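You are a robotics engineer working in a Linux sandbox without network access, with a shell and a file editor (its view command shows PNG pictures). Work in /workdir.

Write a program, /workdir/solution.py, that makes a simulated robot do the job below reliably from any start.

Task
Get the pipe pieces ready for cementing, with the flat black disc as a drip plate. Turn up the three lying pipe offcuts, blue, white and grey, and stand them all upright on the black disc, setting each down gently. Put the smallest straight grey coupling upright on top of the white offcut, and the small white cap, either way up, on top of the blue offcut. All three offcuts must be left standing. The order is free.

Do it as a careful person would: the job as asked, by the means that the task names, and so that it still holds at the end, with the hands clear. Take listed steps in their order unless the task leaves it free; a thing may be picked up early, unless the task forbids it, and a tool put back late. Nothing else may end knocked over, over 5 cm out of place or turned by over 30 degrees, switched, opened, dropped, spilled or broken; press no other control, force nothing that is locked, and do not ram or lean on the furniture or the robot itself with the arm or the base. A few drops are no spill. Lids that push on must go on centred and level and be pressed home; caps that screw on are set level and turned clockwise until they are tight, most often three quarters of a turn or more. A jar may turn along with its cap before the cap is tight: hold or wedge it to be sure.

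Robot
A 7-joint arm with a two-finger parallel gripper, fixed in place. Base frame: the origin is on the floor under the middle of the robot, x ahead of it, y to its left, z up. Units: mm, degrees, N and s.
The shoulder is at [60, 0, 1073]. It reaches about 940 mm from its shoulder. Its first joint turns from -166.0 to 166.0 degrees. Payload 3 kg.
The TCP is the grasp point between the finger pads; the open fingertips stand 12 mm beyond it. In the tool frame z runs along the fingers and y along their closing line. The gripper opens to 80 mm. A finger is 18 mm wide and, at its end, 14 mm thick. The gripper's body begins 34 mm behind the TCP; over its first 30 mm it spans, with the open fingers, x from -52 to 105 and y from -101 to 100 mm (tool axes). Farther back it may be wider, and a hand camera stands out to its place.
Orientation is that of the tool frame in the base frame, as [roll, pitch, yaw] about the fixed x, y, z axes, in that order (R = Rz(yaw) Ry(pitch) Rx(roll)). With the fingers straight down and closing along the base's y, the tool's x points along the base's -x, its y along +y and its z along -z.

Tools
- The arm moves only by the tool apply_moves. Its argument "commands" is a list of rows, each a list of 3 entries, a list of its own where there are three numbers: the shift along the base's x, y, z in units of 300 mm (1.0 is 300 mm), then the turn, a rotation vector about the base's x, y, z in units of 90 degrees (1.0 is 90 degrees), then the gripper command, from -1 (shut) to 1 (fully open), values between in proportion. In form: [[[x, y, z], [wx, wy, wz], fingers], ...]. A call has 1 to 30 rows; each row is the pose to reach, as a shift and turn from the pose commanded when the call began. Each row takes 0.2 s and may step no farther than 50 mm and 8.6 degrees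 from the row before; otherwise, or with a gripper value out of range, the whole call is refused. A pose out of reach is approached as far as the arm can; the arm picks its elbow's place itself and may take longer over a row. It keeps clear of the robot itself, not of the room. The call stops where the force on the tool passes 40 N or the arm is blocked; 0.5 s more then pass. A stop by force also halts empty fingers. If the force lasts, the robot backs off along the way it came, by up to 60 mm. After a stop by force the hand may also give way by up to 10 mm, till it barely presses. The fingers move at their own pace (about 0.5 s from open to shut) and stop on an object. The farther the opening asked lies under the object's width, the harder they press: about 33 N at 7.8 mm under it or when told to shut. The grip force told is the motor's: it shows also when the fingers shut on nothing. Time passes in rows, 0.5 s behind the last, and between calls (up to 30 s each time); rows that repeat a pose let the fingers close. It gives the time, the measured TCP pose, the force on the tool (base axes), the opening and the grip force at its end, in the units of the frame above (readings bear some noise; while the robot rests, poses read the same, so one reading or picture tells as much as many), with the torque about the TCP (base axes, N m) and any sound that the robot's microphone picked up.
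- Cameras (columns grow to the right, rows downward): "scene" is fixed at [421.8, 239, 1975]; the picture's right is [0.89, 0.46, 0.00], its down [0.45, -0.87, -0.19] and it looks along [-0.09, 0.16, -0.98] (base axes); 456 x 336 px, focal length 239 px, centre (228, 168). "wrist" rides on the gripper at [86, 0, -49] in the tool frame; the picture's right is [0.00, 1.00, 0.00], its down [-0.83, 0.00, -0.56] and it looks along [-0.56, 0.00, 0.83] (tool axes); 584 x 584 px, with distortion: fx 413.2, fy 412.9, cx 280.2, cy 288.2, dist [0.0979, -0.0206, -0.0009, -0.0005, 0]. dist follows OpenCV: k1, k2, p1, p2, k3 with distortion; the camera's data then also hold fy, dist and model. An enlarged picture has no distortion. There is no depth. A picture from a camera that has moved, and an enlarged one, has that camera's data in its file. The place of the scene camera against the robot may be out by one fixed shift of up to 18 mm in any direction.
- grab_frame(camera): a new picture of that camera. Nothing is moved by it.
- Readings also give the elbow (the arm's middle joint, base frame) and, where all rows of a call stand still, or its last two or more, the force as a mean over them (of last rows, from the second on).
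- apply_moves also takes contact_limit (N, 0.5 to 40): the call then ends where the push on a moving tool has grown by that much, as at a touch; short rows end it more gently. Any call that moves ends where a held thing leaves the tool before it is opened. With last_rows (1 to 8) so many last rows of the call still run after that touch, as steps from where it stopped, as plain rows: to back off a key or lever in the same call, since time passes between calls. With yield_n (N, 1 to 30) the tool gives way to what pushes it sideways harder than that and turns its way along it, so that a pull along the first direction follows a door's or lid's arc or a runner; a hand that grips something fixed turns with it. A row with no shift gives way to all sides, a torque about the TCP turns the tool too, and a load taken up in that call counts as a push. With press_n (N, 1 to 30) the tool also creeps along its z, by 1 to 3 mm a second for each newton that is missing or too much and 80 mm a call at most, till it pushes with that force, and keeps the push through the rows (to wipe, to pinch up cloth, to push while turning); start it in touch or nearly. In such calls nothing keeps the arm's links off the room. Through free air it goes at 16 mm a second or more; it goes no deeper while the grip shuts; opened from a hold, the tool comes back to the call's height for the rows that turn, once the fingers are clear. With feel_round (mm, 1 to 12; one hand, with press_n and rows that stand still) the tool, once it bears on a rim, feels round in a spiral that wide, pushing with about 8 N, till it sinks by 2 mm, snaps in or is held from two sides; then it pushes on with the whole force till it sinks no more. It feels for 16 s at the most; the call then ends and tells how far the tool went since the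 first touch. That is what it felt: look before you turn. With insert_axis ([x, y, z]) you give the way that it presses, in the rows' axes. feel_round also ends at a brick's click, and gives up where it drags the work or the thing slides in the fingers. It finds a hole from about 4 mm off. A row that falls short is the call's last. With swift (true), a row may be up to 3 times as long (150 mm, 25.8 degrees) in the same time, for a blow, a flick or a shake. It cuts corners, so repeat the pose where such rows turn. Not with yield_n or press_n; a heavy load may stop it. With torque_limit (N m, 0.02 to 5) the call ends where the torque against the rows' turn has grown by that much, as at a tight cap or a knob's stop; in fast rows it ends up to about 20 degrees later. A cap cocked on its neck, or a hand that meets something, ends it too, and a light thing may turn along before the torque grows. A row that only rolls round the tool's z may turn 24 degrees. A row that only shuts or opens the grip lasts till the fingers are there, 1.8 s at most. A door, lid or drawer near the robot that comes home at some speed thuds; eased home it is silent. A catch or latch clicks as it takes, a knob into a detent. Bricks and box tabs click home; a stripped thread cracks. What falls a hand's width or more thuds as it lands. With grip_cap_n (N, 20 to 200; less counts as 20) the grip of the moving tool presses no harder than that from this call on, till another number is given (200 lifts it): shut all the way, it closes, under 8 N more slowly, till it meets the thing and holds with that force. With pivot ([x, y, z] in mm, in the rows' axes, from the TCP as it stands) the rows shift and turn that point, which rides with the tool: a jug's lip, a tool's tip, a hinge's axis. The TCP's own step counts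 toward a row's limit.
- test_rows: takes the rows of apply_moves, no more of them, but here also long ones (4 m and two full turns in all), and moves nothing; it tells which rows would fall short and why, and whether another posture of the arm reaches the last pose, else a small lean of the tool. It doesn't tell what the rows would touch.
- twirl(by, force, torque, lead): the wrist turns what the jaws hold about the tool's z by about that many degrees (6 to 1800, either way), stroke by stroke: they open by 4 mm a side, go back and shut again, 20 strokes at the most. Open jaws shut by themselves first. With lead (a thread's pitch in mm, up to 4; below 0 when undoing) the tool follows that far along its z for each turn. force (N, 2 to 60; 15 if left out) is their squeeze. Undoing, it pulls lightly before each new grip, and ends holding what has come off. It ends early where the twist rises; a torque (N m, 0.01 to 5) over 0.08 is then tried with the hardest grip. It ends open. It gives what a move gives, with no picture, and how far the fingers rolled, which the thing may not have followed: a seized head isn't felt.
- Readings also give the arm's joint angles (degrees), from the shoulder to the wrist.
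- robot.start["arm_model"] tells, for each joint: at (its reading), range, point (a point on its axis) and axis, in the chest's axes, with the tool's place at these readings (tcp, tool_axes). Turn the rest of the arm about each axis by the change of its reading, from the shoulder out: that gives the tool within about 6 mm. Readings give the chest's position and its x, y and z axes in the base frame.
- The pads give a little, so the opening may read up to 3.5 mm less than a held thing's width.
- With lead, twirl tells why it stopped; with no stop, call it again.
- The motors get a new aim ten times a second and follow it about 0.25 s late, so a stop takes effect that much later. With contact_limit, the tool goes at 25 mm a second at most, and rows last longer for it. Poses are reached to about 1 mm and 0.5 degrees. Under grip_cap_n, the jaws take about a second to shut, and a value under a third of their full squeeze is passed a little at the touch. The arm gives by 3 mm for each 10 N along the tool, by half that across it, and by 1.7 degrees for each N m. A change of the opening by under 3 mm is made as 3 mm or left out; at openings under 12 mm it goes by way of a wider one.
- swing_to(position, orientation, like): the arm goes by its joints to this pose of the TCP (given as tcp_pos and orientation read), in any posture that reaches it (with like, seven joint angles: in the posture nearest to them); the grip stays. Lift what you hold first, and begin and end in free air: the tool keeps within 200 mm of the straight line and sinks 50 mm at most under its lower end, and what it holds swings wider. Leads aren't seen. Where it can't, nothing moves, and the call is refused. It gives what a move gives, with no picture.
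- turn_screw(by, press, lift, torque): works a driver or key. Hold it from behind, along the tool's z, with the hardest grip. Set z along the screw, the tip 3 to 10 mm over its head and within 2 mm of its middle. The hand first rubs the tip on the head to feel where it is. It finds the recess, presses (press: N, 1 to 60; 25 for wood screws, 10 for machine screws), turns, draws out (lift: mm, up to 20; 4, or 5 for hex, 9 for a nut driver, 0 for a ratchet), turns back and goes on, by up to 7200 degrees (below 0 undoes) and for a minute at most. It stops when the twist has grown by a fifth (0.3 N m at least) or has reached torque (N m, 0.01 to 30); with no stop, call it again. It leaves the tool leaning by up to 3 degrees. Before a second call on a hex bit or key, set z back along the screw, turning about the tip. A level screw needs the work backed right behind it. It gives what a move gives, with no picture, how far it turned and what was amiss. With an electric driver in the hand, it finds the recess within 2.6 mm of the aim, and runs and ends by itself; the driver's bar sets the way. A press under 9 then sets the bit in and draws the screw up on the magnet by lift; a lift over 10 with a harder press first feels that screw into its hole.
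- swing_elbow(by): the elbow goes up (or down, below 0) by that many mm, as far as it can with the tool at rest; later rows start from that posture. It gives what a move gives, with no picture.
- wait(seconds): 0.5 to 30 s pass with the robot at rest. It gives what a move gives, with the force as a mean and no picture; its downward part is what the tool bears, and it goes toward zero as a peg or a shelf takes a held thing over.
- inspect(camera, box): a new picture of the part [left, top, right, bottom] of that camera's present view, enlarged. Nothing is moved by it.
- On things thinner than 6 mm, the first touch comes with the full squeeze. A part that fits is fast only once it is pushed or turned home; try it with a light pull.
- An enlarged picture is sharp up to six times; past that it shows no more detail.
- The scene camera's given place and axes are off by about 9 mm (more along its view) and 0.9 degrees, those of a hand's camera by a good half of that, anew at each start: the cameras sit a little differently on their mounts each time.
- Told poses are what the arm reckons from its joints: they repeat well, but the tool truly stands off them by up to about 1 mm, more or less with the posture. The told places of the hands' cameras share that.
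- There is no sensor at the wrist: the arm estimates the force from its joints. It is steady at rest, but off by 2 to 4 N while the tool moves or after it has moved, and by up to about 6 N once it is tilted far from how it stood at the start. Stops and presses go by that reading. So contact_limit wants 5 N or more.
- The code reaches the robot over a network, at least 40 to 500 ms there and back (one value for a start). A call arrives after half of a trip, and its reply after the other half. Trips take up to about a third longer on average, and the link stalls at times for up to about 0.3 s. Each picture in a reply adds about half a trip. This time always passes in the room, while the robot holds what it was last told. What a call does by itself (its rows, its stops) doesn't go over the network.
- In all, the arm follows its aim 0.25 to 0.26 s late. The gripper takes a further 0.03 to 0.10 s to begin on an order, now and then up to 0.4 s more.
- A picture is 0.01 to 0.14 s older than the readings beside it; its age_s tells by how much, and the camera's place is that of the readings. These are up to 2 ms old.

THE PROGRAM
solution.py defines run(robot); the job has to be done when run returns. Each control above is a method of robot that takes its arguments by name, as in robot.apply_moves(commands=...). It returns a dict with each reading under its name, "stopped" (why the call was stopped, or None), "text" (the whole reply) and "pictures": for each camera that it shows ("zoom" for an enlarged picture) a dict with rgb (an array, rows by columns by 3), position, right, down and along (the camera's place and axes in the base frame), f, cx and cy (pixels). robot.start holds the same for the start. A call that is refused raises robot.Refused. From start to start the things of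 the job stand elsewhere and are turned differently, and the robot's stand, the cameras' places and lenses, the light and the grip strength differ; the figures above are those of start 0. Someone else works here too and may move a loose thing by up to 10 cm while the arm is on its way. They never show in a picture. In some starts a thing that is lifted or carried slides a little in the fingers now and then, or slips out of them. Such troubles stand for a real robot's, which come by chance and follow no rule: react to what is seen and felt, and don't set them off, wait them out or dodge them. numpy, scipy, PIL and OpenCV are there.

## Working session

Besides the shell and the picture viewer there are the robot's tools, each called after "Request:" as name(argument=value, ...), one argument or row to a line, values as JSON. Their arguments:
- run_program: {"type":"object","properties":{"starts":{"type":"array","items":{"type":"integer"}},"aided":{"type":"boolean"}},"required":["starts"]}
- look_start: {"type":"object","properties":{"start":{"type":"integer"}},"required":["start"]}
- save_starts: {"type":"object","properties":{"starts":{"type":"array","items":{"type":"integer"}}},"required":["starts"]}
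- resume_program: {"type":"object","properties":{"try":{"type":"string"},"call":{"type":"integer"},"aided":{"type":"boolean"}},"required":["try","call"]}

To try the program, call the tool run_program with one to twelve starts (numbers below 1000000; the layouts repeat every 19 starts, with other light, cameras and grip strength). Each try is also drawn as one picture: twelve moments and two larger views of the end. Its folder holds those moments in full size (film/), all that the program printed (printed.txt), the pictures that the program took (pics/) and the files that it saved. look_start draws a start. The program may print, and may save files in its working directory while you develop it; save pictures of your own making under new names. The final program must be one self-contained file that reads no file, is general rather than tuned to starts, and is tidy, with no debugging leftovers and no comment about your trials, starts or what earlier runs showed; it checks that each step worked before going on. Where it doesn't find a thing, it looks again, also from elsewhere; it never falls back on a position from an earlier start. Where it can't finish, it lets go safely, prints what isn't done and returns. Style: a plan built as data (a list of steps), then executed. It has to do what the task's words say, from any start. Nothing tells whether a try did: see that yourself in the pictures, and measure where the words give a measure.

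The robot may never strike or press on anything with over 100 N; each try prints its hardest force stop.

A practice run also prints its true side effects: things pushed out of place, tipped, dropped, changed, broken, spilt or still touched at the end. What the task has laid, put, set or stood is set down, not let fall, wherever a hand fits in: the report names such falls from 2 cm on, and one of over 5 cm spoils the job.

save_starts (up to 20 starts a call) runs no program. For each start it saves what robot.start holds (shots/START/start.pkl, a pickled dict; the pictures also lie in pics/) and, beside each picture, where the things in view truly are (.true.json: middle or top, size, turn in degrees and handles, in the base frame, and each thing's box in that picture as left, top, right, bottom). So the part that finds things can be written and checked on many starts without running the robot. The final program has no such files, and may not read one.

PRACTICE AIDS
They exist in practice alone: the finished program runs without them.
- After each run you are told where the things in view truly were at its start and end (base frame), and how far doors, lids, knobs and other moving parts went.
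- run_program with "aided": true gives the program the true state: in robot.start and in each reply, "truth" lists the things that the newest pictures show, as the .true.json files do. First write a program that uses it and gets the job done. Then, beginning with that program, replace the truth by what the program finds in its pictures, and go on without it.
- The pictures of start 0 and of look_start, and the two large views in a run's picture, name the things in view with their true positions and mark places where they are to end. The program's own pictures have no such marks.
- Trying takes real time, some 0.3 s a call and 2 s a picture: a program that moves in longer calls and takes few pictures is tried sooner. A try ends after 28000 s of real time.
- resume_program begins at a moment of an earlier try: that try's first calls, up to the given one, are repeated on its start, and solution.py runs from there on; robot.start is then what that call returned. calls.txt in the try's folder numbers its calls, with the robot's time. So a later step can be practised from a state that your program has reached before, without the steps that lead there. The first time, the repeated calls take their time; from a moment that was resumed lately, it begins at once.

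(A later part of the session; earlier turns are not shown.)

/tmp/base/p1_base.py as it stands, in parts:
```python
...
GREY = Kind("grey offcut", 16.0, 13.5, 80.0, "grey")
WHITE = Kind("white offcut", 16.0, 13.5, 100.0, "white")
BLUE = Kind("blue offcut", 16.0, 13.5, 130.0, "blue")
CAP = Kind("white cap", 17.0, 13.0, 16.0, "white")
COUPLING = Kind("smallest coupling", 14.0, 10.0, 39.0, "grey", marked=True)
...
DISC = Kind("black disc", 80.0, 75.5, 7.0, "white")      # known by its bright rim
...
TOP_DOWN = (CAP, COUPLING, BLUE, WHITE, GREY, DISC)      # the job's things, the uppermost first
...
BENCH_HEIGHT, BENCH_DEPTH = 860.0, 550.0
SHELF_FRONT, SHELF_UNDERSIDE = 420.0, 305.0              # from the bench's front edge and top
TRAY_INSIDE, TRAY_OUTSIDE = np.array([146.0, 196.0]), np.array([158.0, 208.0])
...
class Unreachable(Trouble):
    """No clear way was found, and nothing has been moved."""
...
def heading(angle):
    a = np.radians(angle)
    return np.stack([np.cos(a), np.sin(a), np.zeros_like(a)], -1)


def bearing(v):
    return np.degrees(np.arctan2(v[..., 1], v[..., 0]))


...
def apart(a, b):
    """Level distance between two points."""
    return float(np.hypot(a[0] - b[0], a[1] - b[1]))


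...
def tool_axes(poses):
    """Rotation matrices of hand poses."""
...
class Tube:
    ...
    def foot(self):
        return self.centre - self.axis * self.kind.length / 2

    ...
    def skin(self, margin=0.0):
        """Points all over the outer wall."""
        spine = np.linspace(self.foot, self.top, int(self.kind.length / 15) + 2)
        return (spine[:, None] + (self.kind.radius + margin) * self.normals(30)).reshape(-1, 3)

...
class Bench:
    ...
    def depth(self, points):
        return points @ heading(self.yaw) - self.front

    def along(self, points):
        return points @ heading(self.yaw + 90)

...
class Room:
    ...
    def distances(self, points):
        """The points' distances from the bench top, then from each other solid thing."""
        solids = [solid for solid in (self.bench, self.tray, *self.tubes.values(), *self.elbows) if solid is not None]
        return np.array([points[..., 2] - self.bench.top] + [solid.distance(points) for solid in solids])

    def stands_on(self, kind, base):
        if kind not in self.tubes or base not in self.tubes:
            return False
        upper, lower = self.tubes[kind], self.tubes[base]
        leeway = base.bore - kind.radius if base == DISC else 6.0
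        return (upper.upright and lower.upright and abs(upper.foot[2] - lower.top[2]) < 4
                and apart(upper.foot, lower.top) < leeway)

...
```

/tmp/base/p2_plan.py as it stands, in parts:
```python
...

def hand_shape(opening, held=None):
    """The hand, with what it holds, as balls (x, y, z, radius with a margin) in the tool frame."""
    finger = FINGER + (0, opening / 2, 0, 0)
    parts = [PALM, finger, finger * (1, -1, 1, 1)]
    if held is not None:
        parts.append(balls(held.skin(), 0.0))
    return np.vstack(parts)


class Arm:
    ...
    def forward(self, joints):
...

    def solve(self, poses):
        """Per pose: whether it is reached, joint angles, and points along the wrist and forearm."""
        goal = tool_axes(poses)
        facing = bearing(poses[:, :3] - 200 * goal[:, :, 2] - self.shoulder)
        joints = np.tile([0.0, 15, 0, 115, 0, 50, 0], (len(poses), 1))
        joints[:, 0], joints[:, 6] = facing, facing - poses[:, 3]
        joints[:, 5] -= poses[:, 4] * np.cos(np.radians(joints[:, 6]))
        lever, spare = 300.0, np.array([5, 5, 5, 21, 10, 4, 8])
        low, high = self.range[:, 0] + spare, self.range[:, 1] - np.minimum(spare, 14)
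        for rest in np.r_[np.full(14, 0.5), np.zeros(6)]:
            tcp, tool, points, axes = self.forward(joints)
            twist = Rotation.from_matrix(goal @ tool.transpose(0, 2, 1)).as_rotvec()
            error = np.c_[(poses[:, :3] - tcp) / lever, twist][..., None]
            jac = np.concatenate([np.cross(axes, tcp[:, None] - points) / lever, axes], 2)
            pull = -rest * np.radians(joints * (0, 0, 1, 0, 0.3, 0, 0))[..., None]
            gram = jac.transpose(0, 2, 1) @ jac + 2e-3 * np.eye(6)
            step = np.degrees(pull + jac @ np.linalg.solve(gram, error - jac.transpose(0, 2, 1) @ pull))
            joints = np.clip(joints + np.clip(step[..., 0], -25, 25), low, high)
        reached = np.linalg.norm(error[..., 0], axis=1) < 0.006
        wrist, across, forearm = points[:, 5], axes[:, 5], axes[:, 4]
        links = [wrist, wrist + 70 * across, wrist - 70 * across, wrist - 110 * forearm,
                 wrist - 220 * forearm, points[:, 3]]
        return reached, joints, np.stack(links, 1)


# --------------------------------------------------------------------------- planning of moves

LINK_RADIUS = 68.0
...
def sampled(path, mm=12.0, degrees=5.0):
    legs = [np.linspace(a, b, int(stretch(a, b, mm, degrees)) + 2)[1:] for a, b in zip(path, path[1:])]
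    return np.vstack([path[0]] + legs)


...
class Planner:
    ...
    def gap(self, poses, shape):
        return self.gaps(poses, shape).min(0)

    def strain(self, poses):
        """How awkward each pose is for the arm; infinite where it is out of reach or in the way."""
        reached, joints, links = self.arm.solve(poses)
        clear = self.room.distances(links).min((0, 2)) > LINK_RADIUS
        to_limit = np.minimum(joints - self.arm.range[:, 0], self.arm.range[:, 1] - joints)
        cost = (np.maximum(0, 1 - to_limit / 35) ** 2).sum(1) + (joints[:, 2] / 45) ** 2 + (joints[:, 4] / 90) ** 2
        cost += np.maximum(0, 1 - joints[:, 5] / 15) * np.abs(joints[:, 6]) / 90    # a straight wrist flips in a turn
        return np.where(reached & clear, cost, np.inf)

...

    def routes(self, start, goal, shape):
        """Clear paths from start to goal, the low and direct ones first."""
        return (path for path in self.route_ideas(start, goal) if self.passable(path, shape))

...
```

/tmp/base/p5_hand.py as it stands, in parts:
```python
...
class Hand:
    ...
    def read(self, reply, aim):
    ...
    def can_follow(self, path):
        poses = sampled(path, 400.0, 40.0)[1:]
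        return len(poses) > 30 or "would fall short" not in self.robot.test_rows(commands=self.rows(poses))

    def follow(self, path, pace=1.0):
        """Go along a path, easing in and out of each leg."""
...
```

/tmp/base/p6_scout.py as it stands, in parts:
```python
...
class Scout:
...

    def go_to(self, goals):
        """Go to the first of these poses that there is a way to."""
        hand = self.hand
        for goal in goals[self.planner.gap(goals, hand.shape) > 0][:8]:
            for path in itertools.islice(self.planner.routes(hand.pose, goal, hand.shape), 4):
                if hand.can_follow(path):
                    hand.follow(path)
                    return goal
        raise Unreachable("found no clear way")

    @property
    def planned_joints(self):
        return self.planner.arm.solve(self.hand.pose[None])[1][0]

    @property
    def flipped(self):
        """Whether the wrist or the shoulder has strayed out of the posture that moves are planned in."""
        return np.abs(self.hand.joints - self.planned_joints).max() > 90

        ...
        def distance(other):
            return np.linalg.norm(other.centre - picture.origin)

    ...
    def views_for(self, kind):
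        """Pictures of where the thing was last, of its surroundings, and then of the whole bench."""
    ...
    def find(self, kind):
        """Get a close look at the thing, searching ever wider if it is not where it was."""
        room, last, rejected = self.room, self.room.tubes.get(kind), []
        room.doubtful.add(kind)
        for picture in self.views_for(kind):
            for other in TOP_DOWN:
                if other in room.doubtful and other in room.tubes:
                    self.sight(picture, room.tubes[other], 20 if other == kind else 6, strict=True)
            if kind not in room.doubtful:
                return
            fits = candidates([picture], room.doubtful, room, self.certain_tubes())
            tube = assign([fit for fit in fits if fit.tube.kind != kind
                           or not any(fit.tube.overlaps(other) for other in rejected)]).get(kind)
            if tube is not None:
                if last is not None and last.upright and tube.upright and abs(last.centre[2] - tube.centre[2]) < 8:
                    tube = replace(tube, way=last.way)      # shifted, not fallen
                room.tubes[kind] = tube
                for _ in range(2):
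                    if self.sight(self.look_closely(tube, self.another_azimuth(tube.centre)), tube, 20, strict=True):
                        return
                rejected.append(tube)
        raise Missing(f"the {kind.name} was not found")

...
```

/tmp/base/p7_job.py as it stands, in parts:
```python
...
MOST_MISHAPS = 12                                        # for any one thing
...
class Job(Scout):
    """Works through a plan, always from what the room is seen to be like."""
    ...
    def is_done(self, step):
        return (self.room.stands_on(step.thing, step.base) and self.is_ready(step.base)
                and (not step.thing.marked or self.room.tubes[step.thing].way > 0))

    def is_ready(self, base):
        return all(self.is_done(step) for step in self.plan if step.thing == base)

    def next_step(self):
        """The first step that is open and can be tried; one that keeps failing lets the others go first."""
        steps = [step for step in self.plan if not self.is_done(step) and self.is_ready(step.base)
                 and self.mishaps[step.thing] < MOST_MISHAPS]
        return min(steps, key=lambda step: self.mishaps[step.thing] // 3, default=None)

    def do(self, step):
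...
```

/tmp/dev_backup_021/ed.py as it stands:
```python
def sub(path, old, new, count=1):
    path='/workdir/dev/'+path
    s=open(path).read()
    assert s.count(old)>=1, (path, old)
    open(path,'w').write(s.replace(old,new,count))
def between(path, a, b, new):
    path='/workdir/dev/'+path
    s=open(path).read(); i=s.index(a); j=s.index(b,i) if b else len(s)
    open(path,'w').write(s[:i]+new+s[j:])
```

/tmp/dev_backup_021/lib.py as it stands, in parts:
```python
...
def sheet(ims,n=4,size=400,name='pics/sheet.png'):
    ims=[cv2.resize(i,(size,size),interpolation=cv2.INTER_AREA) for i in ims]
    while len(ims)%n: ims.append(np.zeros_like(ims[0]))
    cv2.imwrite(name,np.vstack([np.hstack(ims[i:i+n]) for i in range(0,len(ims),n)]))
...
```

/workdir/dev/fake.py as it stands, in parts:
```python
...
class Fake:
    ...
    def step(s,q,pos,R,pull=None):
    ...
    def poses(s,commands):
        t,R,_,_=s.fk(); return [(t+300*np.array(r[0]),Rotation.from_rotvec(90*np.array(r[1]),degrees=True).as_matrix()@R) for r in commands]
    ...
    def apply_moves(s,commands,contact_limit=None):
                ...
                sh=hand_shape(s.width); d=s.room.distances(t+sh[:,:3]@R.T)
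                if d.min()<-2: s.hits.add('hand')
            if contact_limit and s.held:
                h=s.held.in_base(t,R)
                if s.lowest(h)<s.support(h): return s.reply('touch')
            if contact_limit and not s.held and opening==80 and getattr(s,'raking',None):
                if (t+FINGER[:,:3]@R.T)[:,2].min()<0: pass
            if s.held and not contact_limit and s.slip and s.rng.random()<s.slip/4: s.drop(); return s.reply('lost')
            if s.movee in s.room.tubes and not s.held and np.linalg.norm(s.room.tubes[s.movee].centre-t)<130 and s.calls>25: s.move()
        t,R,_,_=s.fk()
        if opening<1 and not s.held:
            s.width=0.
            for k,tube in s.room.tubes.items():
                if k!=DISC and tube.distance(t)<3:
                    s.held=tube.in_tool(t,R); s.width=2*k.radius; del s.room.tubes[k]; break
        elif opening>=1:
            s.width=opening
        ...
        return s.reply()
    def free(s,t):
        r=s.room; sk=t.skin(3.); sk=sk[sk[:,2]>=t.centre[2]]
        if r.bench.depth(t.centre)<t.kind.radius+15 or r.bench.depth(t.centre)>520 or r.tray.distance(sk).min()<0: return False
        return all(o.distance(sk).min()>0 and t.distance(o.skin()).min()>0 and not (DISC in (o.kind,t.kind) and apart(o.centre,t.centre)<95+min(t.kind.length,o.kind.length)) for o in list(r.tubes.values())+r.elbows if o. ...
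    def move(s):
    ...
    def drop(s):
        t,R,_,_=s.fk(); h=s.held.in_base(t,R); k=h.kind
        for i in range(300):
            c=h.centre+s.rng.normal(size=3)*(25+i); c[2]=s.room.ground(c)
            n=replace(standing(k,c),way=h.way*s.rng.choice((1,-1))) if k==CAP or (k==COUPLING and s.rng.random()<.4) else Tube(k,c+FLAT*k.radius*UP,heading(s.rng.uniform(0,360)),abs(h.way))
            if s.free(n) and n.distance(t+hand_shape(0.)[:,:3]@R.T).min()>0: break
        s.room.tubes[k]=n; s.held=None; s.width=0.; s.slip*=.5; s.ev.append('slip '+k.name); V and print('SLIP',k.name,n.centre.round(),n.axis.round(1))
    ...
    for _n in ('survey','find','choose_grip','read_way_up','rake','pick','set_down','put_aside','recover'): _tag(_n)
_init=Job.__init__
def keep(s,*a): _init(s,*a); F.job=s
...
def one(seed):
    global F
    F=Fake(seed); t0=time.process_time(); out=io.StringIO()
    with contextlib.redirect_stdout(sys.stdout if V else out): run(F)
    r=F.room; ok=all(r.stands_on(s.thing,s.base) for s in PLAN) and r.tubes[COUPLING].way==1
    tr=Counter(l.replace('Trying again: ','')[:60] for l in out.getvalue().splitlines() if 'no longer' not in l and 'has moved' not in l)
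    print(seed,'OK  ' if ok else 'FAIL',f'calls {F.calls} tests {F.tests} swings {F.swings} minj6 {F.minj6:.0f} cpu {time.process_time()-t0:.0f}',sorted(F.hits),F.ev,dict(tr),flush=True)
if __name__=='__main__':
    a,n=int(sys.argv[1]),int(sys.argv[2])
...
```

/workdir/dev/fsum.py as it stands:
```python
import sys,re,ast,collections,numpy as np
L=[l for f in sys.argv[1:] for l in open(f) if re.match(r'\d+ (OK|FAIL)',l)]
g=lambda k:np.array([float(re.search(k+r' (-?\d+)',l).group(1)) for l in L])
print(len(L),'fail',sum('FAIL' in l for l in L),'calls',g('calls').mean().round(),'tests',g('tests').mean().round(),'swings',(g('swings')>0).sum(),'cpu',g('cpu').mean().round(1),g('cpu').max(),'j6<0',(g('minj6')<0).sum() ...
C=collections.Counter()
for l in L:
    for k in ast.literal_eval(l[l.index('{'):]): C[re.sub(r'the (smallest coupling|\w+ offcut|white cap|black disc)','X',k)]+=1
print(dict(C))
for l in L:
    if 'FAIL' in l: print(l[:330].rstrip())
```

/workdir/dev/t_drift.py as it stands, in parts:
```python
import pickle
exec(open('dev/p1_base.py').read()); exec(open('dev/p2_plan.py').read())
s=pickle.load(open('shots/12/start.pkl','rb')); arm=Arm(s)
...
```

```bash
cd /workdir; python dev/fsum.py /tmp/b0.txt /tmp/b1.txt; grep -h -E "'link'|'hand'|'fall'" /tmp/b0.txt /tmp/b1.txt | grep -v rake | cut -c1-200; grep -hv -E "^[0-9]+ (OK|FAIL)" /tmp/b0.txt /tmp/b1.txt | head
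```

```text
193 fail 13 calls 185.0 tests 36.0 swings 48 cpu 16.7 162.0 j6<0 175 link 1 hand 7 fall 0
{'the fingers did not close on X.': 9, 'found no way to take X.': 11, 'Not done: X is not seen standing on the black': 3, 'Not done: X is not seen standing on the ': 8, 'found no clear way.': 1, 'X was not found.': 1, 'Not done: X is not seen standing on the black ': 3, 'X met nothing to stand on.': 1, 'the arm fell short of a pose.': 2, 'X had to be put down askew.': 1, 'Not done: X is not seen standing on the blue off': 1}
23 FAIL calls 135 tests 35 swings 0 minj6 -2 cpu 28 [] ['moved white offcut'] {'found no way to take the white offcut.': 11, 'Not done: the white offcut is not seen standing on the black': 1, 'Not done: the smallest coupling is not seen standing on the ': 1}
53 FAIL calls 572 tests 135 swings 5 minj6 -16 cpu 63 [] ['slip grey offcut', 'slip white offcut', 'slip white offcut'] {'found no clear way.': 2, 'the white offcut was not found.': 5, 'Not done: the grey offcut is not seen standing on the black ': 1}
59 FAIL calls 275 tests 53 swings 1 minj6 -7 cpu 25 [] ['slip grey offcut', 'slip grey offcut', 'slip blue offcut', 'slip smallest coupling'] {'found no way to take the smallest coupling.': 10, 'Not done: the smallest coupling is not seen standing on the ': 1}
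85 FAIL calls 184 tests 34 swings 0 minj6 -7 cpu 24 ['hand'] ['moved smallest coupling', 'slip smallest coupling', 'rake'] {}
102 FAIL calls 157 tests 37 swings 0 minj6 -17 cpu 41 [] ['moved smallest coupling'] {'found no way to take the smallest coupling.': 11, 'Not done: the smallest coupling is not seen standing on the ': 1}
108 FAIL calls 462 tests 70 swings 0 minj6 -26 cpu 53 ['hand'] ['moved grey offcut', 'slip blue offcut', 'slip blue offcut'] {'the grey offcut met nothing to stand on.': 3, 'Not done: the grey offcut is not seen standing on the black ': 1}
113 FAIL calls 208 tests 48 swings 0 minj6 -9 cpu 43 [] ['slip white offcut', 'slip white offcut', 'moved smallest coupling'] {'found no way to take the smallest coupling.': 11, 'Not done: the smallest coupling is not seen standing on the ': 1}
128 FAIL calls 172 tests 43 swings 1 minj6 -5 cpu 27 [] ['slip grey offcut', 'moved white offcut'] {'found no way to take the white offcut.': 11, 'Not done: the white offcut is not seen standing on the black': 1, 'Not done: the smallest coupling is not seen standing on the ': 1}
139 FAIL calls 194 tests 48 swings 1 minj6 -13 cpu 22 [] ['moved white cap', 'slip white offcut', 'slip smallest coupling'] {'found no way to take the smallest coupling.': 11, 'Not done: the smallest coupling is not seen standing on the ': 1}
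152 FAIL calls 767 tests 345 swings 0 minj6 -8 cpu 162 [] ['moved smallest coupling', 'slip white cap', 'slip grey offcut', 'slip grey offcut'] {'found no way to take the white cap.': 3, 'the arm fell short of a pose.': 2, 'Not done: the grey offcut is not seen standing on the black ': 1}
154 FAIL calls 191 tests 46 swings 0 minj6 -10 cpu 34 [] ['slip grey offcut', 'moved white offcut', 'slip white cap'] {'found no way to take the white offcut.': 11, 'Not done: the white offcut is not seen standing on the black': 1, 'Not done: the smallest coupling is not seen standing on the ': 1}
164 FAIL calls 205 tests 48 swings 1 minj6 -14 cpu 94 [] ['slip grey offcut', 'moved smallest coupling', 'slip white cap'] {'found no way to take the white cap.': 11, 'Not done: the white cap is not seen standing on the blue off': 1}
187 FAIL calls 168 tests 38 swings 1 minj6 -9 cpu 44 [] ['moved smallest coupling'] {'found no way to take the smallest coupling.': 11, 'Not done: the smallest coupling is not seen standing on the ': 1}
17 OK   calls 160 tests 28 swings 0 minj6 -13 cpu 10 ['hand'] ['moved grey offcut'] {'the fingers did not close on the grey offcut.': 1}
21 OK   calls 189 tests 45 swings 0 minj6 -11 cpu 25 ['hand'] ['moved grey offcut'] {'the fingers did not close on the grey offcut.': 1}
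22 OK   calls 158 tests 30 swings 0 minj6 4 cpu 12 ['hand'] ['moved white cap', 'slip white cap'] {}
60 OK   calls 180 tests 31 swings 0 minj6 5 cpu 12 ['hand'] ['moved white cap', 'slip grey offcut'] {}
80 OK   calls 216 tests 36 swings 0 minj6 -21 cpu 16 ['hand'] ['moved grey offcut', 'slip white offcut'] {'the fingers did not close on the grey offcut.': 1}
108 FAIL calls 462 tests 70 swings 0 minj6 -26 cpu 53 ['hand'] ['moved grey offcut', 'slip blue offcut', 'slip blue offcut'] {'the grey offcut met nothing to stand on.': 3, 'Not done: the grey offcut 
122 OK   calls 198 tests 45 swings 0 minj6 -25 cpu 16 ['hand'] ['moved grey offcut', 'slip white cap'] {'the fingers did not close on the grey offcut.': 1}
137 OK   calls 287 tests 50 swings 0 minj6 -9 cpu 25 ['link'] ['slip grey offcut', 'moved black disc', 'slip smallest coupling'] {}
/workdir/dev/fake.py:141: RuntimeWarning: invalid value encountered in scalar divide
  return float((wt*seen).sum()/wt.sum())
/workdir/dev/fake.py:141: RuntimeWarning: invalid value encountered in scalar divide
  return float((wt*seen).sum()/wt.sum())
```

```bash
cd /workdir; cat > dev/fdraw.py <<'EOF'
import sys
seeds=list(map(int,sys.argv[1:])); sys.argv=sys.argv[:1]
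exec(open('/workdir/dev/fake.py').read().split("if __name__")[0])
def top_view(room,label):
    im=np.full((420,700,3),235,np.uint8); b=room.bench; mid=b.along(room.tray.centre)-280
    px=lambda p:np.stack([350-(b.along(p)-mid)*.6,380-b.depth(p)*.6],-1).astype(np.int32)
    for d in (0,SHELF_FRONT,BENCH_DEPTH): cv2.line(im,(0,int(380-d*.6)),(700,int(380-d*.6)),(150,150,150))
    for h in (TRAY_INSIDE,TRAY_OUTSIDE):
        cv2.polylines(im,[px(np.array([room.tray.centre+a*h[0]*heading(room.tray.yaw)+c*h[1]*heading(room.tray.yaw+90) for a,c in ((1,1),(1,-1),(-1,-1),(-1,1))]))],True,(0,0,0))
    col={BLUE:(255,120,0),WHITE:(255,255,255),GREY:(130,130,130),CAP:(0,200,255),COUPLING:(0,0,255),DISC:(60,60,60)}
    for t in sorted(list(room.tubes.values())+room.elbows,key=lambda t:t.centre[2]):
        h=cv2.convexHull(px(t.skin())); cv2.fillConvexPoly(im,h,col.get(t.kind,(170,170,170))); cv2.polylines(im,[h],True,(0,0,0))
    u=px(np.array([60.,0,0]))[0]; cv2.circle(im,(int(u),412),6,(0,120,0),-1)
    cv2.putText(im,f'{label} front {b.front:.0f}',(4,16),0,.6,(0,0,0),1); return im
ims=[]
for s in seeds:
    one(s); ims.append(top_view(F.room,str(s))); pickle.dump({k.name:(t.centre,t.axis,t.way) for k,t in F.room.tubes.items()},open(f'/tmp/end{s}.pkl','wb'))
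    cv2.imwrite(f'/tmp/top{s}.png',ims[-1])
EOF
(python dev/fdraw.py 23 53 59 85 102 108 113 >/dev/null 2>&1 & python dev/fdraw.py 128 139 152 154 164 187 > /dev/null 2>&1; wait); cat > dev/tops.py <<'EOF'
import cv2,sys,numpy as np
ims=[cv2.resize(cv2.imread(f'/tmp/top{s}.png'),(500,300),interpolation=cv2.INTER_AREA) for s in sys.argv[1:]]
while len(ims)%3: ims.append(0*ims[0])
cv2.imwrite('/workdir/pics/sheet.png',np.vstack([np.hstack(ims[i:i+3]) for i in range(0,len(ims),3)]))
EOF
python dev/tops.py 23 128 154 59 113 139 102 187 164 53 108 152;  python dev/fsum.py /tmp/b0.txt /tmp/b1.txt | head -1
```

```text
200 fail 13 calls 185.0 tests 35.0 swings 50 cpu 16.6 162.0 j6<0 181 link 1 hand 7 fall 0
```

View /workdir/pics/sheet.png

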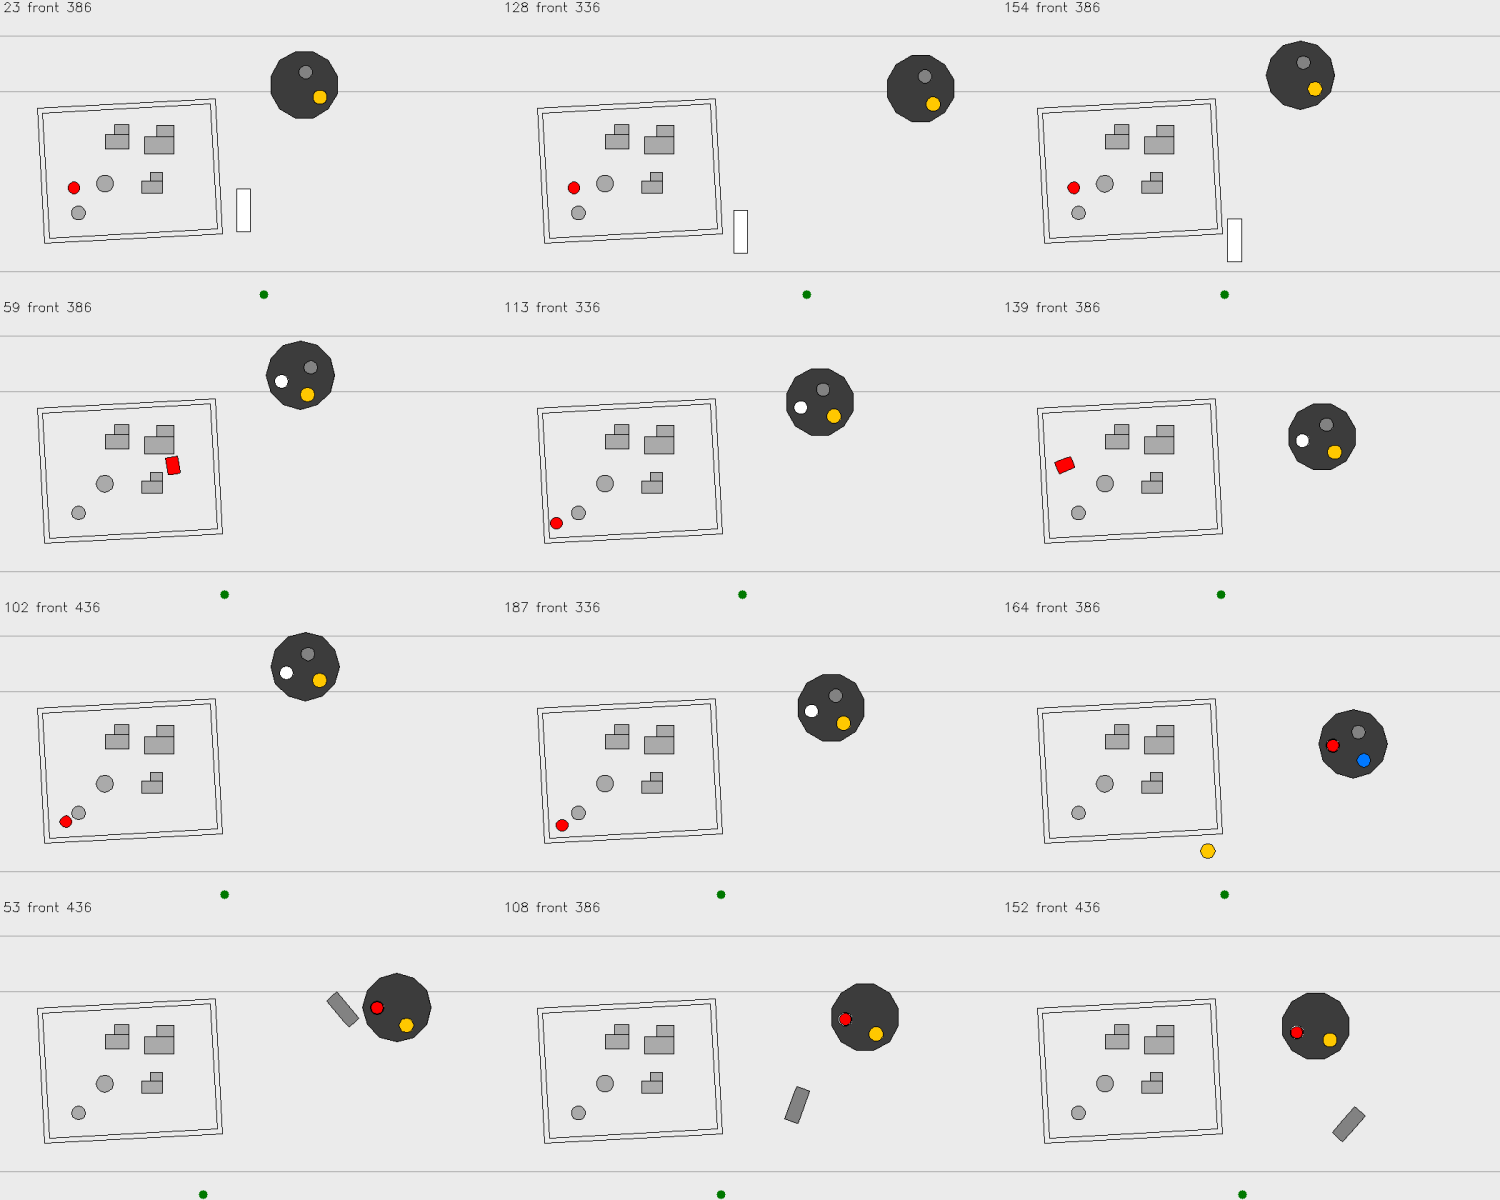

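```bash
cd /workdir; (python dev/fake.py 53 1 -v > /tmp/v53.txt 2>&1; python dev/fake.py 108 1 -v > /tmp/v108.txt 2>&1; python dev/fake.py 85 1 -v > /tmp/v85.txt 2>&1) & python dev/fake.py 152 1 -v > /tmp/v152.txt 2>&1; wait; for s in 53 108 152; do echo "== $s"; grep -v "^     \[" /tmp/v$s.txt | sed 's/np.float64//; s/Grip(//; s/array//' | cut -c1-90 | grep -v -E "^> (recover|survey|choose_grip)" | tr '\n' '|' | cut -c1-3300; echo; done; echo == 85;  grep -v "^     \[" /tmp/v85.txt | tail -32 | cut -c1-90 | tr '\n' '|'
```

```text
== 53
> find white cap|> find grey offcut|  GRIP (lean=42, depth=20.0, opening=46.0), ([ 550., -330.,  877.,  180.,  -48.,    0.]))|> pick grey offcut|> set_down black disc|SLIP grey offcut [ 814. -327.  875.] [-0.8 -0.6  0. ]|Trying again: the grey offcut is no longer in the fingers.|> find grey offcut|> find grey offcut|  GRIP (lean=46, depth=20.0, opening=46.0), ([ 799., -340.,  877., -140.,  -44.,    0.]))|> pick grey offcut|Trying again: found no clear way.|> find grey offcut|  GRIP (lean=46, depth=20.0, opening=46.0), ([ 799., -340.,  877., -140.,  -44.,    0.]))|> pick grey offcut|Trying again: found no clear way.|> find white offcut|  GRIP (lean=42, depth=20.0, opening=46.0), ([ 590., -160.,  877.,    0.,  -48.,    0.]))|> pick white offcut|> set_down black disc|SLIP white offcut [ 584. -169.  875.] [-0.6  0.8  0. ]|Trying again: the white offcut is no longer in the fingers.|> find white offcut|  GRIP (lean=42, depth=20.0, opening=46.0), ([ 603., -192.,  877.,  -50.,  -48.,    0.]))|> pick white offcut|> set_down black disc|> find blue offcut|  GRIP (lean=42, depth=20.0, opening=46.0), ([ 500., -500.,  877., -180.,  -48.,    0.]))|> pick blue offcut|> set_down black disc|> find smallest coupling|  GRIP (lean=-38, depth=1.1142857142857143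, opening=36.0), ([631., 301., 902., -47., -38.,|> pick smallest coupling|> set_down white offcut|> find white cap|  GRIP (lean=-38, depth=(-1.497082321211586), opening=48.0), ([ 650., -327.,  877.,   39.,|> pick white cap|> set_down blue offcut|> find grey offcut|  GRIP None|  GRIP (lean=75, depth=20.0, opening=46.0), ([ 799., -340.,  876., -140.,  -15.,    0.]))|> find white offcut|  GRIP (lean=-25, depth=20.0, opening=46.0), ([ 818., -406.,  947.,  152.,  -25.,    0.]))|> find smallest coupling|  GRIP (lean=25, depth=11.142857142857142, opening=42.0), ([ 818., -406.,  995.,   -6.,   |> pick smallest coupling|> put_aside|> set_down|> find white offcut|  GRIP (lean=25, depth=20.0, opening=46.0), ([ 818., -406.,  947.,  -58.,   25.,    0.]))|> pick white offcut|> put_aside|> set_down|SLIP white offcut [ 593. -450.  875.] [-0.1 -1.   0. ]|Trying again: the white offcut is no longer in the fingers.|> find smallest coupling|> find white offcut|  GRIP (lean=42, depth=20.0, opening=46.0), ([ 597., -420.,  877.,   82.,  -48.,    0.]))|> pick white offcut|> set_down black disc|  return float((wt*seen).sum()/wt.sum())| [-20  52 -11  74 -15  15  32] 45 |> find smallest coupling|  GRIP (lean=-38, depth=11.142857142857142, opening=42.0), ([ 636., -300.,  888.,  -43.,  |> pick smallest coupling|> set_down white offcut|> find grey offcut|  GRIP None|  GRIP (lean=75, depth=20.0, opening=46.0), ([ 799., -340.,  876., -140.,  -15.,    0.]))|> find white offcut|Trying again: the white offcut was not found.|> find white offcut|Trying again: the white offcut was not found.|> find white offcut|Trying again: the white offcut was not found.|> find white offcut|Trying again: the white offcut was not found.|> find grey offcut|  GRIP None|  GRIP (lean=75, depth=20.0, opening=46.0), ([ 799., -340.,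  876., -140.,  -15.,    0.]))|> find white offcut|Trying again: the white offcut was not found.|> find white cap|Not done: the grey offcut is not seen standing on the black disc.|53 FAIL calls 572 tests 135 swings 5 minj6 -16 cpu 63 [] [

== 108
/workdir/dev/fake.py:141: RuntimeWarning: invalid value encountered in scalar divide|  return float((wt*seen).sum()/wt.sum())|> find white cap|> find grey offcut|  GRIP (lean=52, depth=20.0, opening=46.0), ([615., 148., 877.,  45., -38.,   0.]))|> pick grey offcut|MOVED grey offcut [649. 159. 875.]|> set_down black disc|Trying again: the grey offcut met nothing to stand on.|> find black disc|> set_down black disc|Trying again: the grey offcut met nothing to stand on.|> find black disc|> set_down black disc|Trying again: the grey offcut met nothing to stand on.|> find black disc|> put_aside|> set_down|> find grey offcut|> find white offcut|  GRIP (lean=42, depth=20.0, opening=46.0), ([495., 268., 877.,  45., -48.,   0.]))|> pick white offcut|> set_down black disc|> find blue offcut|  GRIP (lean=42, depth=20.0, opening=46.0), ([ 672.,  -36.,  877., -135.,  -48.,    0.]))|> pick blue offcut|> set_down black disc|SLIP blue offcut [711.  19. 875.] [1.  0.2 0. ]|Trying again: the blue offcut is no longer in the fingers.|> find blue offcut|  GRIP (lean=46, depth=20.0, opening=46.0), ([667.,   8., 877., 194., -44.,   0.]))|> pick blue offcut|> set_down black disc|SLIP blue offcut [696.  40. 875.] [ 0.9 -0.5  0. ]|Trying again: the blue offcut is no longer in the fingers.|> find blue offcut|  GRIP (lean=42, depth=20.0, opening=46.0), ([657.,  62., 877., 150., -48.,   0.]))|> pick blue offcut|> set_down black disc|> find smallest coupling|  GRIP (lean=8, depth=11.142857142857142, opening=42.0), ([198., 623., 892., 115.,   8.,  |> pick smallest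 coupling|> set_down white offcut|> find white cap|  GRIP (lean=-38, depth=(-1.497082321211586), opening=48.0), ([639., 217., 877., -69., -38|> pick white cap|> set_down blue offcut|> find grey offcut|  GRIP (lean=90, depth=20.0, opening=46.0), ([662., 303., 875., -27.,   0.,   0.]))|> pick grey offcut|> set_down black disc|> put_aside|> set_down|> find grey offcut|  GRIP (lean=90, depth=20.0, opening=46.0), ([557., 235., 875.,  25.,   0.,   0.]))|> pick grey offcut|> set_down black disc|> put_aside|> set_down|> find grey offcut|  GRIP (lean=90, depth=20.0, opening=46.0), ([557., 235., 875.,  25.,   0.,   0.]))|> pick grey offcut|> set_down black disc|> put_aside|> set_down|> find grey offcut|  GRIP (lean=90, depth=20.0, opening=46.0), ([557., 235., 875.,  25.,   0.,   0.]))|> pick grey offcut|> set_down black disc|> put_aside|> set_down|> find grey offcut|  GRIP (lean=90, depth=20.0, opening=46.0), ([557., 235., 875.,  25.,   0.,   0.]))|> pick grey offcut|> set_down black disc|> put_aside|> set_down|> find grey offcut|  GRIP (lean=90, depth=20.0, opening=46.0), ([557., 235., 875.,  25.,   0.,   0.]))|> pick grey offcut|> set_down black disc|> put_aside|> set_down|> find grey offcut|  GRIP (lean=90, depth=20.0, opening=46.0), ([557., 235., 875.,  25.,   0.,   0.]))|> pick grey offcut|> set_down black disc|> put_aside|> set_down|> find grey offcut|  GRIP (lean=90, depth=20.0, opening=46.0), ([557., 235., 875.,  25.,   0.,   0.]))|> pick grey offcut|> set_down black disc|> put_aside|> set_down|> find grey offcut|  GRIP (lean=90, depth=20.0, opening=46.0), ([557., 235., 875.,  25.,   0.,   0.]))|> pick grey offcut|> set_down black disc|> put_aside|> set_down|> find white cap|Not done: the grey offcut is not seen s

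== 152
> find white cap|> find grey offcut|  GRIP (lean=42, depth=20.0, opening=46.0), ([615., 219., 877.,  45., -48.,   0.]))|> pick grey offcut|> set_down black disc|> find white offcut|  GRIP (lean=42, depth=20.0, opening=46.0), ([495., 339., 877.,  45., -48.,   0.]))|> pick white offcut|> set_down black disc|> find blue offcut|  GRIP (lean=52, depth=20.0, opening=46.0), ([736.,  99., 877.,  45., -38.,   0.]))|> pick blue offcut|> set_down black disc|> find smallest coupling|  GRIP (lean=8, depth=11.142857142857142, opening=42.0), ([198., 694., 892., 146.,   8.,  |> pick smallest coupling|MOVED smallest coupling [296. 688. 884.]|> find smallest coupling|Trying again: the smallest coupling has moved.|> find smallest coupling|  GRIP (lean=-15, depth=11.142857142857142, opening=42.0), ([296., 688., 892.,  41., -15.,|> pick smallest coupling|> set_down white offcut|> find white cap|  GRIP (lean=-38, depth=(-1.497082321211586), opening=48.0), ([650.,  91., 877.,  24., -38|> pick white cap|> set_down blue offcut|SLIP white cap [807. 432. 868.] [0. 0. 1.]|> find white cap|> find white cap|  GRIP None|  GRIP (lean=-45, depth=(-1.3492424049174971), opening=48.0), ([ 807.,  432.,  877., -105.|> find grey offcut|  GRIP (lean=8, depth=2.0, opening=40.0), ([724., 413., 945.,  32.,   8.,   0.]))|> pick grey offcut|> put_aside|> set_down|> find white cap|  GRIP None|  GRIP None|> rake white cap|Trying again: found no way to take the white cap.|> find grey offcut|  GRIP (lean=20, depth=2.0, opening=40.0), ([623., 213., 938.,  13.,  20.,   0.]))|> pick grey offcut|> set_down black disc|> find white cap|  GRIP None|  GRIP (lean=-45, depth=(-1.3492424049174971), opening=48.0), ([ 807.,  432.,  877., -105.|> find grey offcut|  GRIP (lean=16, depth=20.0, opening=46.0), ([740., 422., 927.,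  32.,  16.,   0.]))|> pick grey offcut|> put_aside|> set_down|> find white cap|  GRIP None|  GRIP None|> rake white cap|Trying again: found no way to take the white cap.|> find grey offcut|  GRIP (lean=20, depth=2.0, opening=40.0), ([623., 213., 938.,  13.,  20.,   0.]))|> pick grey offcut|> set_down black disc|> find white cap|  GRIP None|  GRIP (lean=-45, depth=(-1.3492424049174971), opening=48.0), ([ 807.,  432.,  877., -105.|> find grey offcut|  GRIP (lean=16, depth=20.0, opening=46.0), ([740., 422., 927.,  32.,  16.,   0.]))|> pick grey offcut|> put_aside|> set_down|> find white cap|  GRIP None|  GRIP None|> rake white cap|Trying again: found no way to take the white cap.|> find grey offcut|  GRIP (lean=20, depth=2.0, opening=40.0), ([623., 213., 938.,  13.,  20.,   0.]))|> pick grey offcut|> set_down black disc|> find white cap|  GRIP None|  GRIP (lean=-45, depth=(-1.3492424049174971), opening=48.0), ([ 807.,  432.,  877., -105.|> find grey offcut|  GRIP (lean=16, depth=20.0, opening=46.0), ([740., 422., 927.,  32.,  16.,   0.]))|> pick grey offcut|Trying again: the arm fell short of a pose.|> find white cap|Trying again: the arm fell short of a pose.|> find white cap|  GRIP None|  GRIP (lean=-45, depth=(-1.3492424049174971), opening=48.0), ([ 807.,  432.,  877., -105.|> find grey offcut|  GRIP (lean=16, depth=20.0, opening=46.0), ([740., 422., 927.,  32.,  16.,   0.]))|> pick grey offcut|> put_aside|> set_down|SLIP grey offcut [607. 456. 875.] [-0.8 -0.6  0. ]|Trying again:

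== 85
> set_down black disc|> find smallest coupling|> choose_grip smallest coupling smallest coupling|  GRIP (Grip(lean=8, depth=11.142857142857142, opening=42.0), array([162., 659., 892., 149|> pick smallest coupling|MOVED smallest coupling [233. 705. 884.]|> find smallest coupling|Trying again: the smallest coupling has moved.|> recover|> find smallest coupling|> choose_grip smallest coupling smallest coupling|  GRIP (Grip(lean=-15, depth=11.142857142857142, opening=42.0), array([233., 705., 892., 2|> pick smallest coupling|SLIP smallest coupling [212. 742. 884.] [0. 0. 1.]|Trying again: the smallest coupling is no longer in the fingers.|> recover|> find smallest coupling|> choose_grip smallest coupling smallest coupling|  GRIP None|> rake smallest coupling|> find smallest coupling|> choose_grip smallest coupling smallest coupling|  GRIP (Grip(lean=8, depth=11.142857142857142, opening=42.0), array([200., 719., 892., 139|> pick smallest coupling|> set_down white offcut|> find white cap|> choose_grip white cap white cap|  GRIP (Grip(lean=-38, depth=np.float64(-1.497082321211586), opening=48.0), array([575., 3|> pick white cap|> set_down blue offcut|> find white cap|85 FAIL calls 184 tests 34 swings 0 minj6 -7 cpu 24 ['hand'] ['moved smallest coupling', '|
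```

```bash
cd /workdir; cat > /tmp/e.py <<'EOF'
exec(open('/workdir/dev/ed.py').read())
between('p2_plan.py','    def solve(self, poses):','# --------------------------------------------------------------------------- planning of moves','''    def step(self, joints, poses, rest=0.0):
        """The least change of the joints toward the poses, and the error before it; `rest` lifts the elbow."""
        tcp, tool, points, axes = self.forward(joints)
        twist = Rotation.from_matrix(tool_axes(poses) @ tool.transpose(0, 2, 1)).as_rotvec()
        error = np.c_[(poses[:, :3] - tcp) / LEVER, twist][..., None]
        jac = np.concatenate([np.cross(axes, tcp[:, None] - points) / LEVER, axes], 2)
        pull = -rest * np.radians(joints * (0, 0, 1, 0, 0.3, 0, 0))[..., None]
        gram = jac.transpose(0, 2, 1) @ jac + 2e-3 * np.eye(6)
        change = np.degrees(pull + jac @ np.linalg.solve(gram, error - jac.transpose(0, 2, 1) @ pull))
        return np.clip(change[..., 0], -25, 25), np.linalg.norm(error[..., 0], axis=1)

    def solve(self, poses):
        """Per pose: whether it is reached with the elbow on top, and the joint angles."""
        facing = bearing(poses[:, :3] - 200 * tool_axes(poses)[:, :, 2] - self.shoulder)
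        joints = np.tile([0.0, 15, 0, 115, 0, 50, 0], (len(poses), 1))
        joints[:, 0], joints[:, 6] = facing, facing - poses[:, 3]
        joints[:, 5] -= poses[:, 4] * np.cos(np.radians(joints[:, 6]))
        low, high = self.range[:, 0] + (5, 5, 5, 21, 10, LOW6, 8), self.range[:, 1] - (5, 5, 5, 14, 10, 4, 8)
        for rest in np.r_[np.full(14, 0.5), np.zeros(6)]:
            change, error = self.step(joints, poses, rest)
            joints = np.clip(joints + change, low, high)
        return error < 0.006, joints

    def track(self, joints, poses):
        """The joint angles that the real arm goes through, as it follows these poses with the least turning."""
        trail = [joints[None]]
        for pose in np.repeat(poses[:, None], 2, axis=0):
            trail.append(trail[-1] + self.step(trail[-1], pose)[0])
        return np.vstack(trail)

    def links(self, joints):
        """Points along the wrist and the forearm."""
        _, _, points, axes = self.forward(joints)
        wrist, across, forearm = points[:, 5], axes[:, 5], axes[:, 4]
        return np.stack([wrist, wrist + 70 * across, wrist - 70 * across, wrist - 110 * forearm,
                         wrist - 220 * forearm, points[:, 3]], 1)


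''')
sub('p2_plan.py','''def hand_shape(opening''','''LEVER = 300.0                                            # mm that count as much as a radian
import os; LOW6=float(os.environ.get('LOW6',4)); MIN6=float(os.environ.get('MIN6',-99))


def hand_shape(opening''')
sub('p2_plan.py','''        reached, joints, links = self.arm.solve(poses)
        clear = self.room.distances(links).min((0, 2)) > LINK_RADIUS
''','''        reached, joints = self.arm.solve(poses)
        clear = self.room.distances(self.arm.links(joints)).min((0, 2)) > LINK_RADIUS
''')
sub('p2_plan.py','''    def routes(self''','''    def runs_true(self, joints, path):
        """Whether the arm, setting out with these joint angles, keeps off its limits and ends as planned."""
        trail = self.arm.track(joints, sampled(path, 25.0, 6.0))
        beyond = np.maximum(self.arm.range[:, 0] - trail, trail - self.arm.range[:, 1])
        return (beyond.max() < 1 and np.abs(trail[-1] - self.arm.solve(path[-1][None])[1]).max() < 75
                and trail[:, 5].min() > min(MIN6, joints[5] - 2)
                and self.room.distances(self.arm.links(trail)).min() > LINK_RADIUS - 12)

    def routes(self''')
between('p6_scout.py','    def go_to(','    @property','''    def go_to(self, goals):
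        """Go to the first of these poses that there is a way to; ways that may flip the wrist come last."""
        hand, planner, doubtful = self.hand, self.planner, []
        for goal in goals[planner.gap(goals, hand.shape) > 0][:8]:
            for path in itertools.islice(planner.routes(hand.pose, goal, hand.shape), 6):
                if not planner.runs_true(hand.joints, path):
                    doubtful.append(path)
                elif hand.can_follow(path):
                    return hand.follow(path) or goal
        for path in filter(hand.can_follow, doubtful):
            return hand.follow(path) or path[-1]
        raise Unreachable("found no clear way")

''')
sub('p6_scout.py','''        room.doubtful.add(kind)
        for picture in self.views_for(kind):''','''        room.doubtful |= {kind} | {other for other in TOP_DOWN if kind != DISC and room.stands_on(other, kind)}
        for picture in self.views_for(kind):''')
between('p7_job.py','    def next_step','    def do(','''    def next_step(self):
        """The first step that is open, can be tried and has not been given up."""
        return next((step for step in self.plan if not self.is_done(step) and self.is_ready(step.base)
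                     and self.mishaps[step.thing] < MOST_MISHAPS), None)

''')
# fake: low drops keep their way, things may land on the disc, moves only before the hover picture
sub('fake.py',"way=h.way*s.rng.choice((1,-1))) if k==CAP or (k==COUPLING and s.rng.random()<.4)","way=int(h.way*(1 if low else s.rng.choice((1,-1))))) if k==CAP or (k==COUPLING and (low or s.rng.random()<.4))")
sub('fake.py',"k=h.kind\n        for i in range(300):","k=h.kind; low=h.upright and h.foot[2]<900\n        for i in range(300):")
sub('fake.py',"c=h.centre+s.rng.normal(size=3)*(25+i)","c=h.centre+s.rng.normal(size=3)*((4 if low else 25)+i)")
sub('fake.py',"not (DISC in (o.kind,t.kind) and apart(o.centre,t.centre)<95+min(t.kind.length,o.kind.length))","not (DISC in (o.kind,t.kind) and (70-max(t.kind.length/2,t.kind.radius) if drop else 0)<apart(o.centre,t.centre)<85+max(t.kind.length,o.kind.length,34)/2)")
sub('fake.py',"def free(s,t):","def free(s,t,drop=False):")
sub('fake.py',"if s.free(n) and n.distance(t+","if s.free(n,True) and n.distance(t+")
sub('fake.py',"return all(o.distance(sk).min()>0 and t.distance(o.skin()).min()>0 and","return all((o.kind==DISC or (o.distance(sk).min()>0 and t.distance(o.skin()).min()>0)) and")
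sub('fake.py',"<130 and s.calls>25","<130 and s.calls>20 and not contact_limit and hasattr(s,'surveyed')")
sub('fake.py',"_init=Job.__init__","_sv=Job.survey\ndef sv(s): _sv(s); F.surveyed=1\nJob.survey=sv\n_init=Job.__init__")
sub('fake.py',"/wt.sum())","/(wt.sum()+1e-9))")
EOF
python /tmp/e.py; mkdir -p /tmp/v1; cp dev/p[1-7]_*.py /tmp/v1/; (SRC=/tmp/v1 python dev/fake.py 0 60 > /tmp/a0.txt 2>&1 &  SRC=/tmp/v1 LOW6=41 MIN6=3 python dev/fake.py 0 60 > /tmp/a1.txt 2>&1; wait); python dev/fsum.py /tmp/a0.txt;  python dev/fsum.py /tmp/a1.txt
```

```text
Still running in the background as job /tmp/bash_jobs.1000/902e36b15637 (pid 7931).
```

```bash
cat /tmp/bash_jobs.1000/902e36b15637/stdout /tmp/bash_jobs.1000/902e36b15637/stderr; grep -v -E "swings 0" /tmp/a1.txt | cut -c1-200;  grep -E "minj6 -" /tmp/a1.txt | cut -c1-200
```

```text
60 fail 2 calls 178.0 tests 31.0 swings 9 cpu 17.0 58.0 j6<0 54 link 0 hand 1 fall 0
{'found no way to take X.': 2, 'Not done: X is not seen standing on the black': 1, 'Not done: X is not seen standing on the ': 1, 'found no clear way.': 1, 'Not done: X is not seen standing on the black ': 1}
23 FAIL calls 137 tests 35 swings 0 minj6 -2 cpu 32 [] ['moved white offcut'] {'found no way to take the white offcut.': 11, 'Not done: the white offcut is not seen standing on the black': 1, 'Not done: the smallest coupling is not seen standing on the ': 1}
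59 FAIL calls 363 tests 64 swings 0 minj6 -33 cpu 58 [] ['slip grey offcut', 'slip grey offcut', 'slip smallest coupling', 'slip smallest coupling'] {'found no clear way.': 6, 'found no way to take the grey offcut.': 4, 'Not done: the grey offcut is not seen standing on the black ': 1}
60 fail 1 calls 190.0 tests 32.0 swings 14 cpu 16.7 49.0 j6<0 0 link 0 hand 1 fall 0
{'found no way to take X.': 1, 'Not done: X is not seen standing on the black ': 2, 'Not done: X is not seen standing on the blue off': 1}
59 FAIL calls 404 tests 71 swings 0 minj6 5 cpu 49 [] ['slip grey offcut', 'slip blue offcut', 'slip blue offcut', 'slip blue offcut'] {'found no way to take the grey offcut.': 11, 'Not done: the grey offcut is not seen standing on the black ': 1, 'Not done: the blue offcut is not seen standing on the black ': 1, 'Not done: the
1 OK   calls 161 tests 27 swings 1 minj6 12 cpu 12 [] [] {}
9 OK   calls 162 tests 26 swings 1 minj6 20 cpu 15 [] [] {}
16 OK   calls 186 tests 32 swings 1 minj6 31 cpu 23 [] ['moved blue offcut'] {}
18 OK   calls 168 tests 26 swings 1 minj6 31 cpu 15 [] [] {}
21 OK   calls 202 tests 34 swings 1 minj6 10 cpu 31 [] ['moved grey offcut'] {}
28 OK   calls 162 tests 26 swings 1 minj6 20 cpu 15 [] [] {}
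33 OK   calls 171 tests 31 swings 1 minj6 26 cpu 14 [] ['moved blue offcut'] {}
35 OK   calls 178 tests 29 swings 1 minj6 31 cpu 17 [] ['moved white cap'] {}
40 OK   calls 197 tests 34 swings 1 minj6 4 cpu 24 [] ['moved grey offcut'] {}
47 OK   calls 260 tests 44 swings 1 minj6 19 cpu 22 [] ['slip smallest coupling'] {}
52 OK   calls 173 tests 31 swings 1 minj6 29 cpu 13 [] ['moved white offcut'] {}
<string>:46: UserWarning: Gimbal lock detected. Setting third angle to zero since it is not possible to uniquely determine all angles.
54 OK   calls 262 tests 47 swings 1 minj6 23 cpu 26 [] ['moved smallest coupling', 'slip smallest coupling'] {}
56 OK   calls 177 tests 28 swings 1 minj6 31 cpu 20 [] ['moved grey offcut'] {}
58 OK   calls 161 tests 27 swings 1 minj6 12 cpu 11 [] [] {}
```

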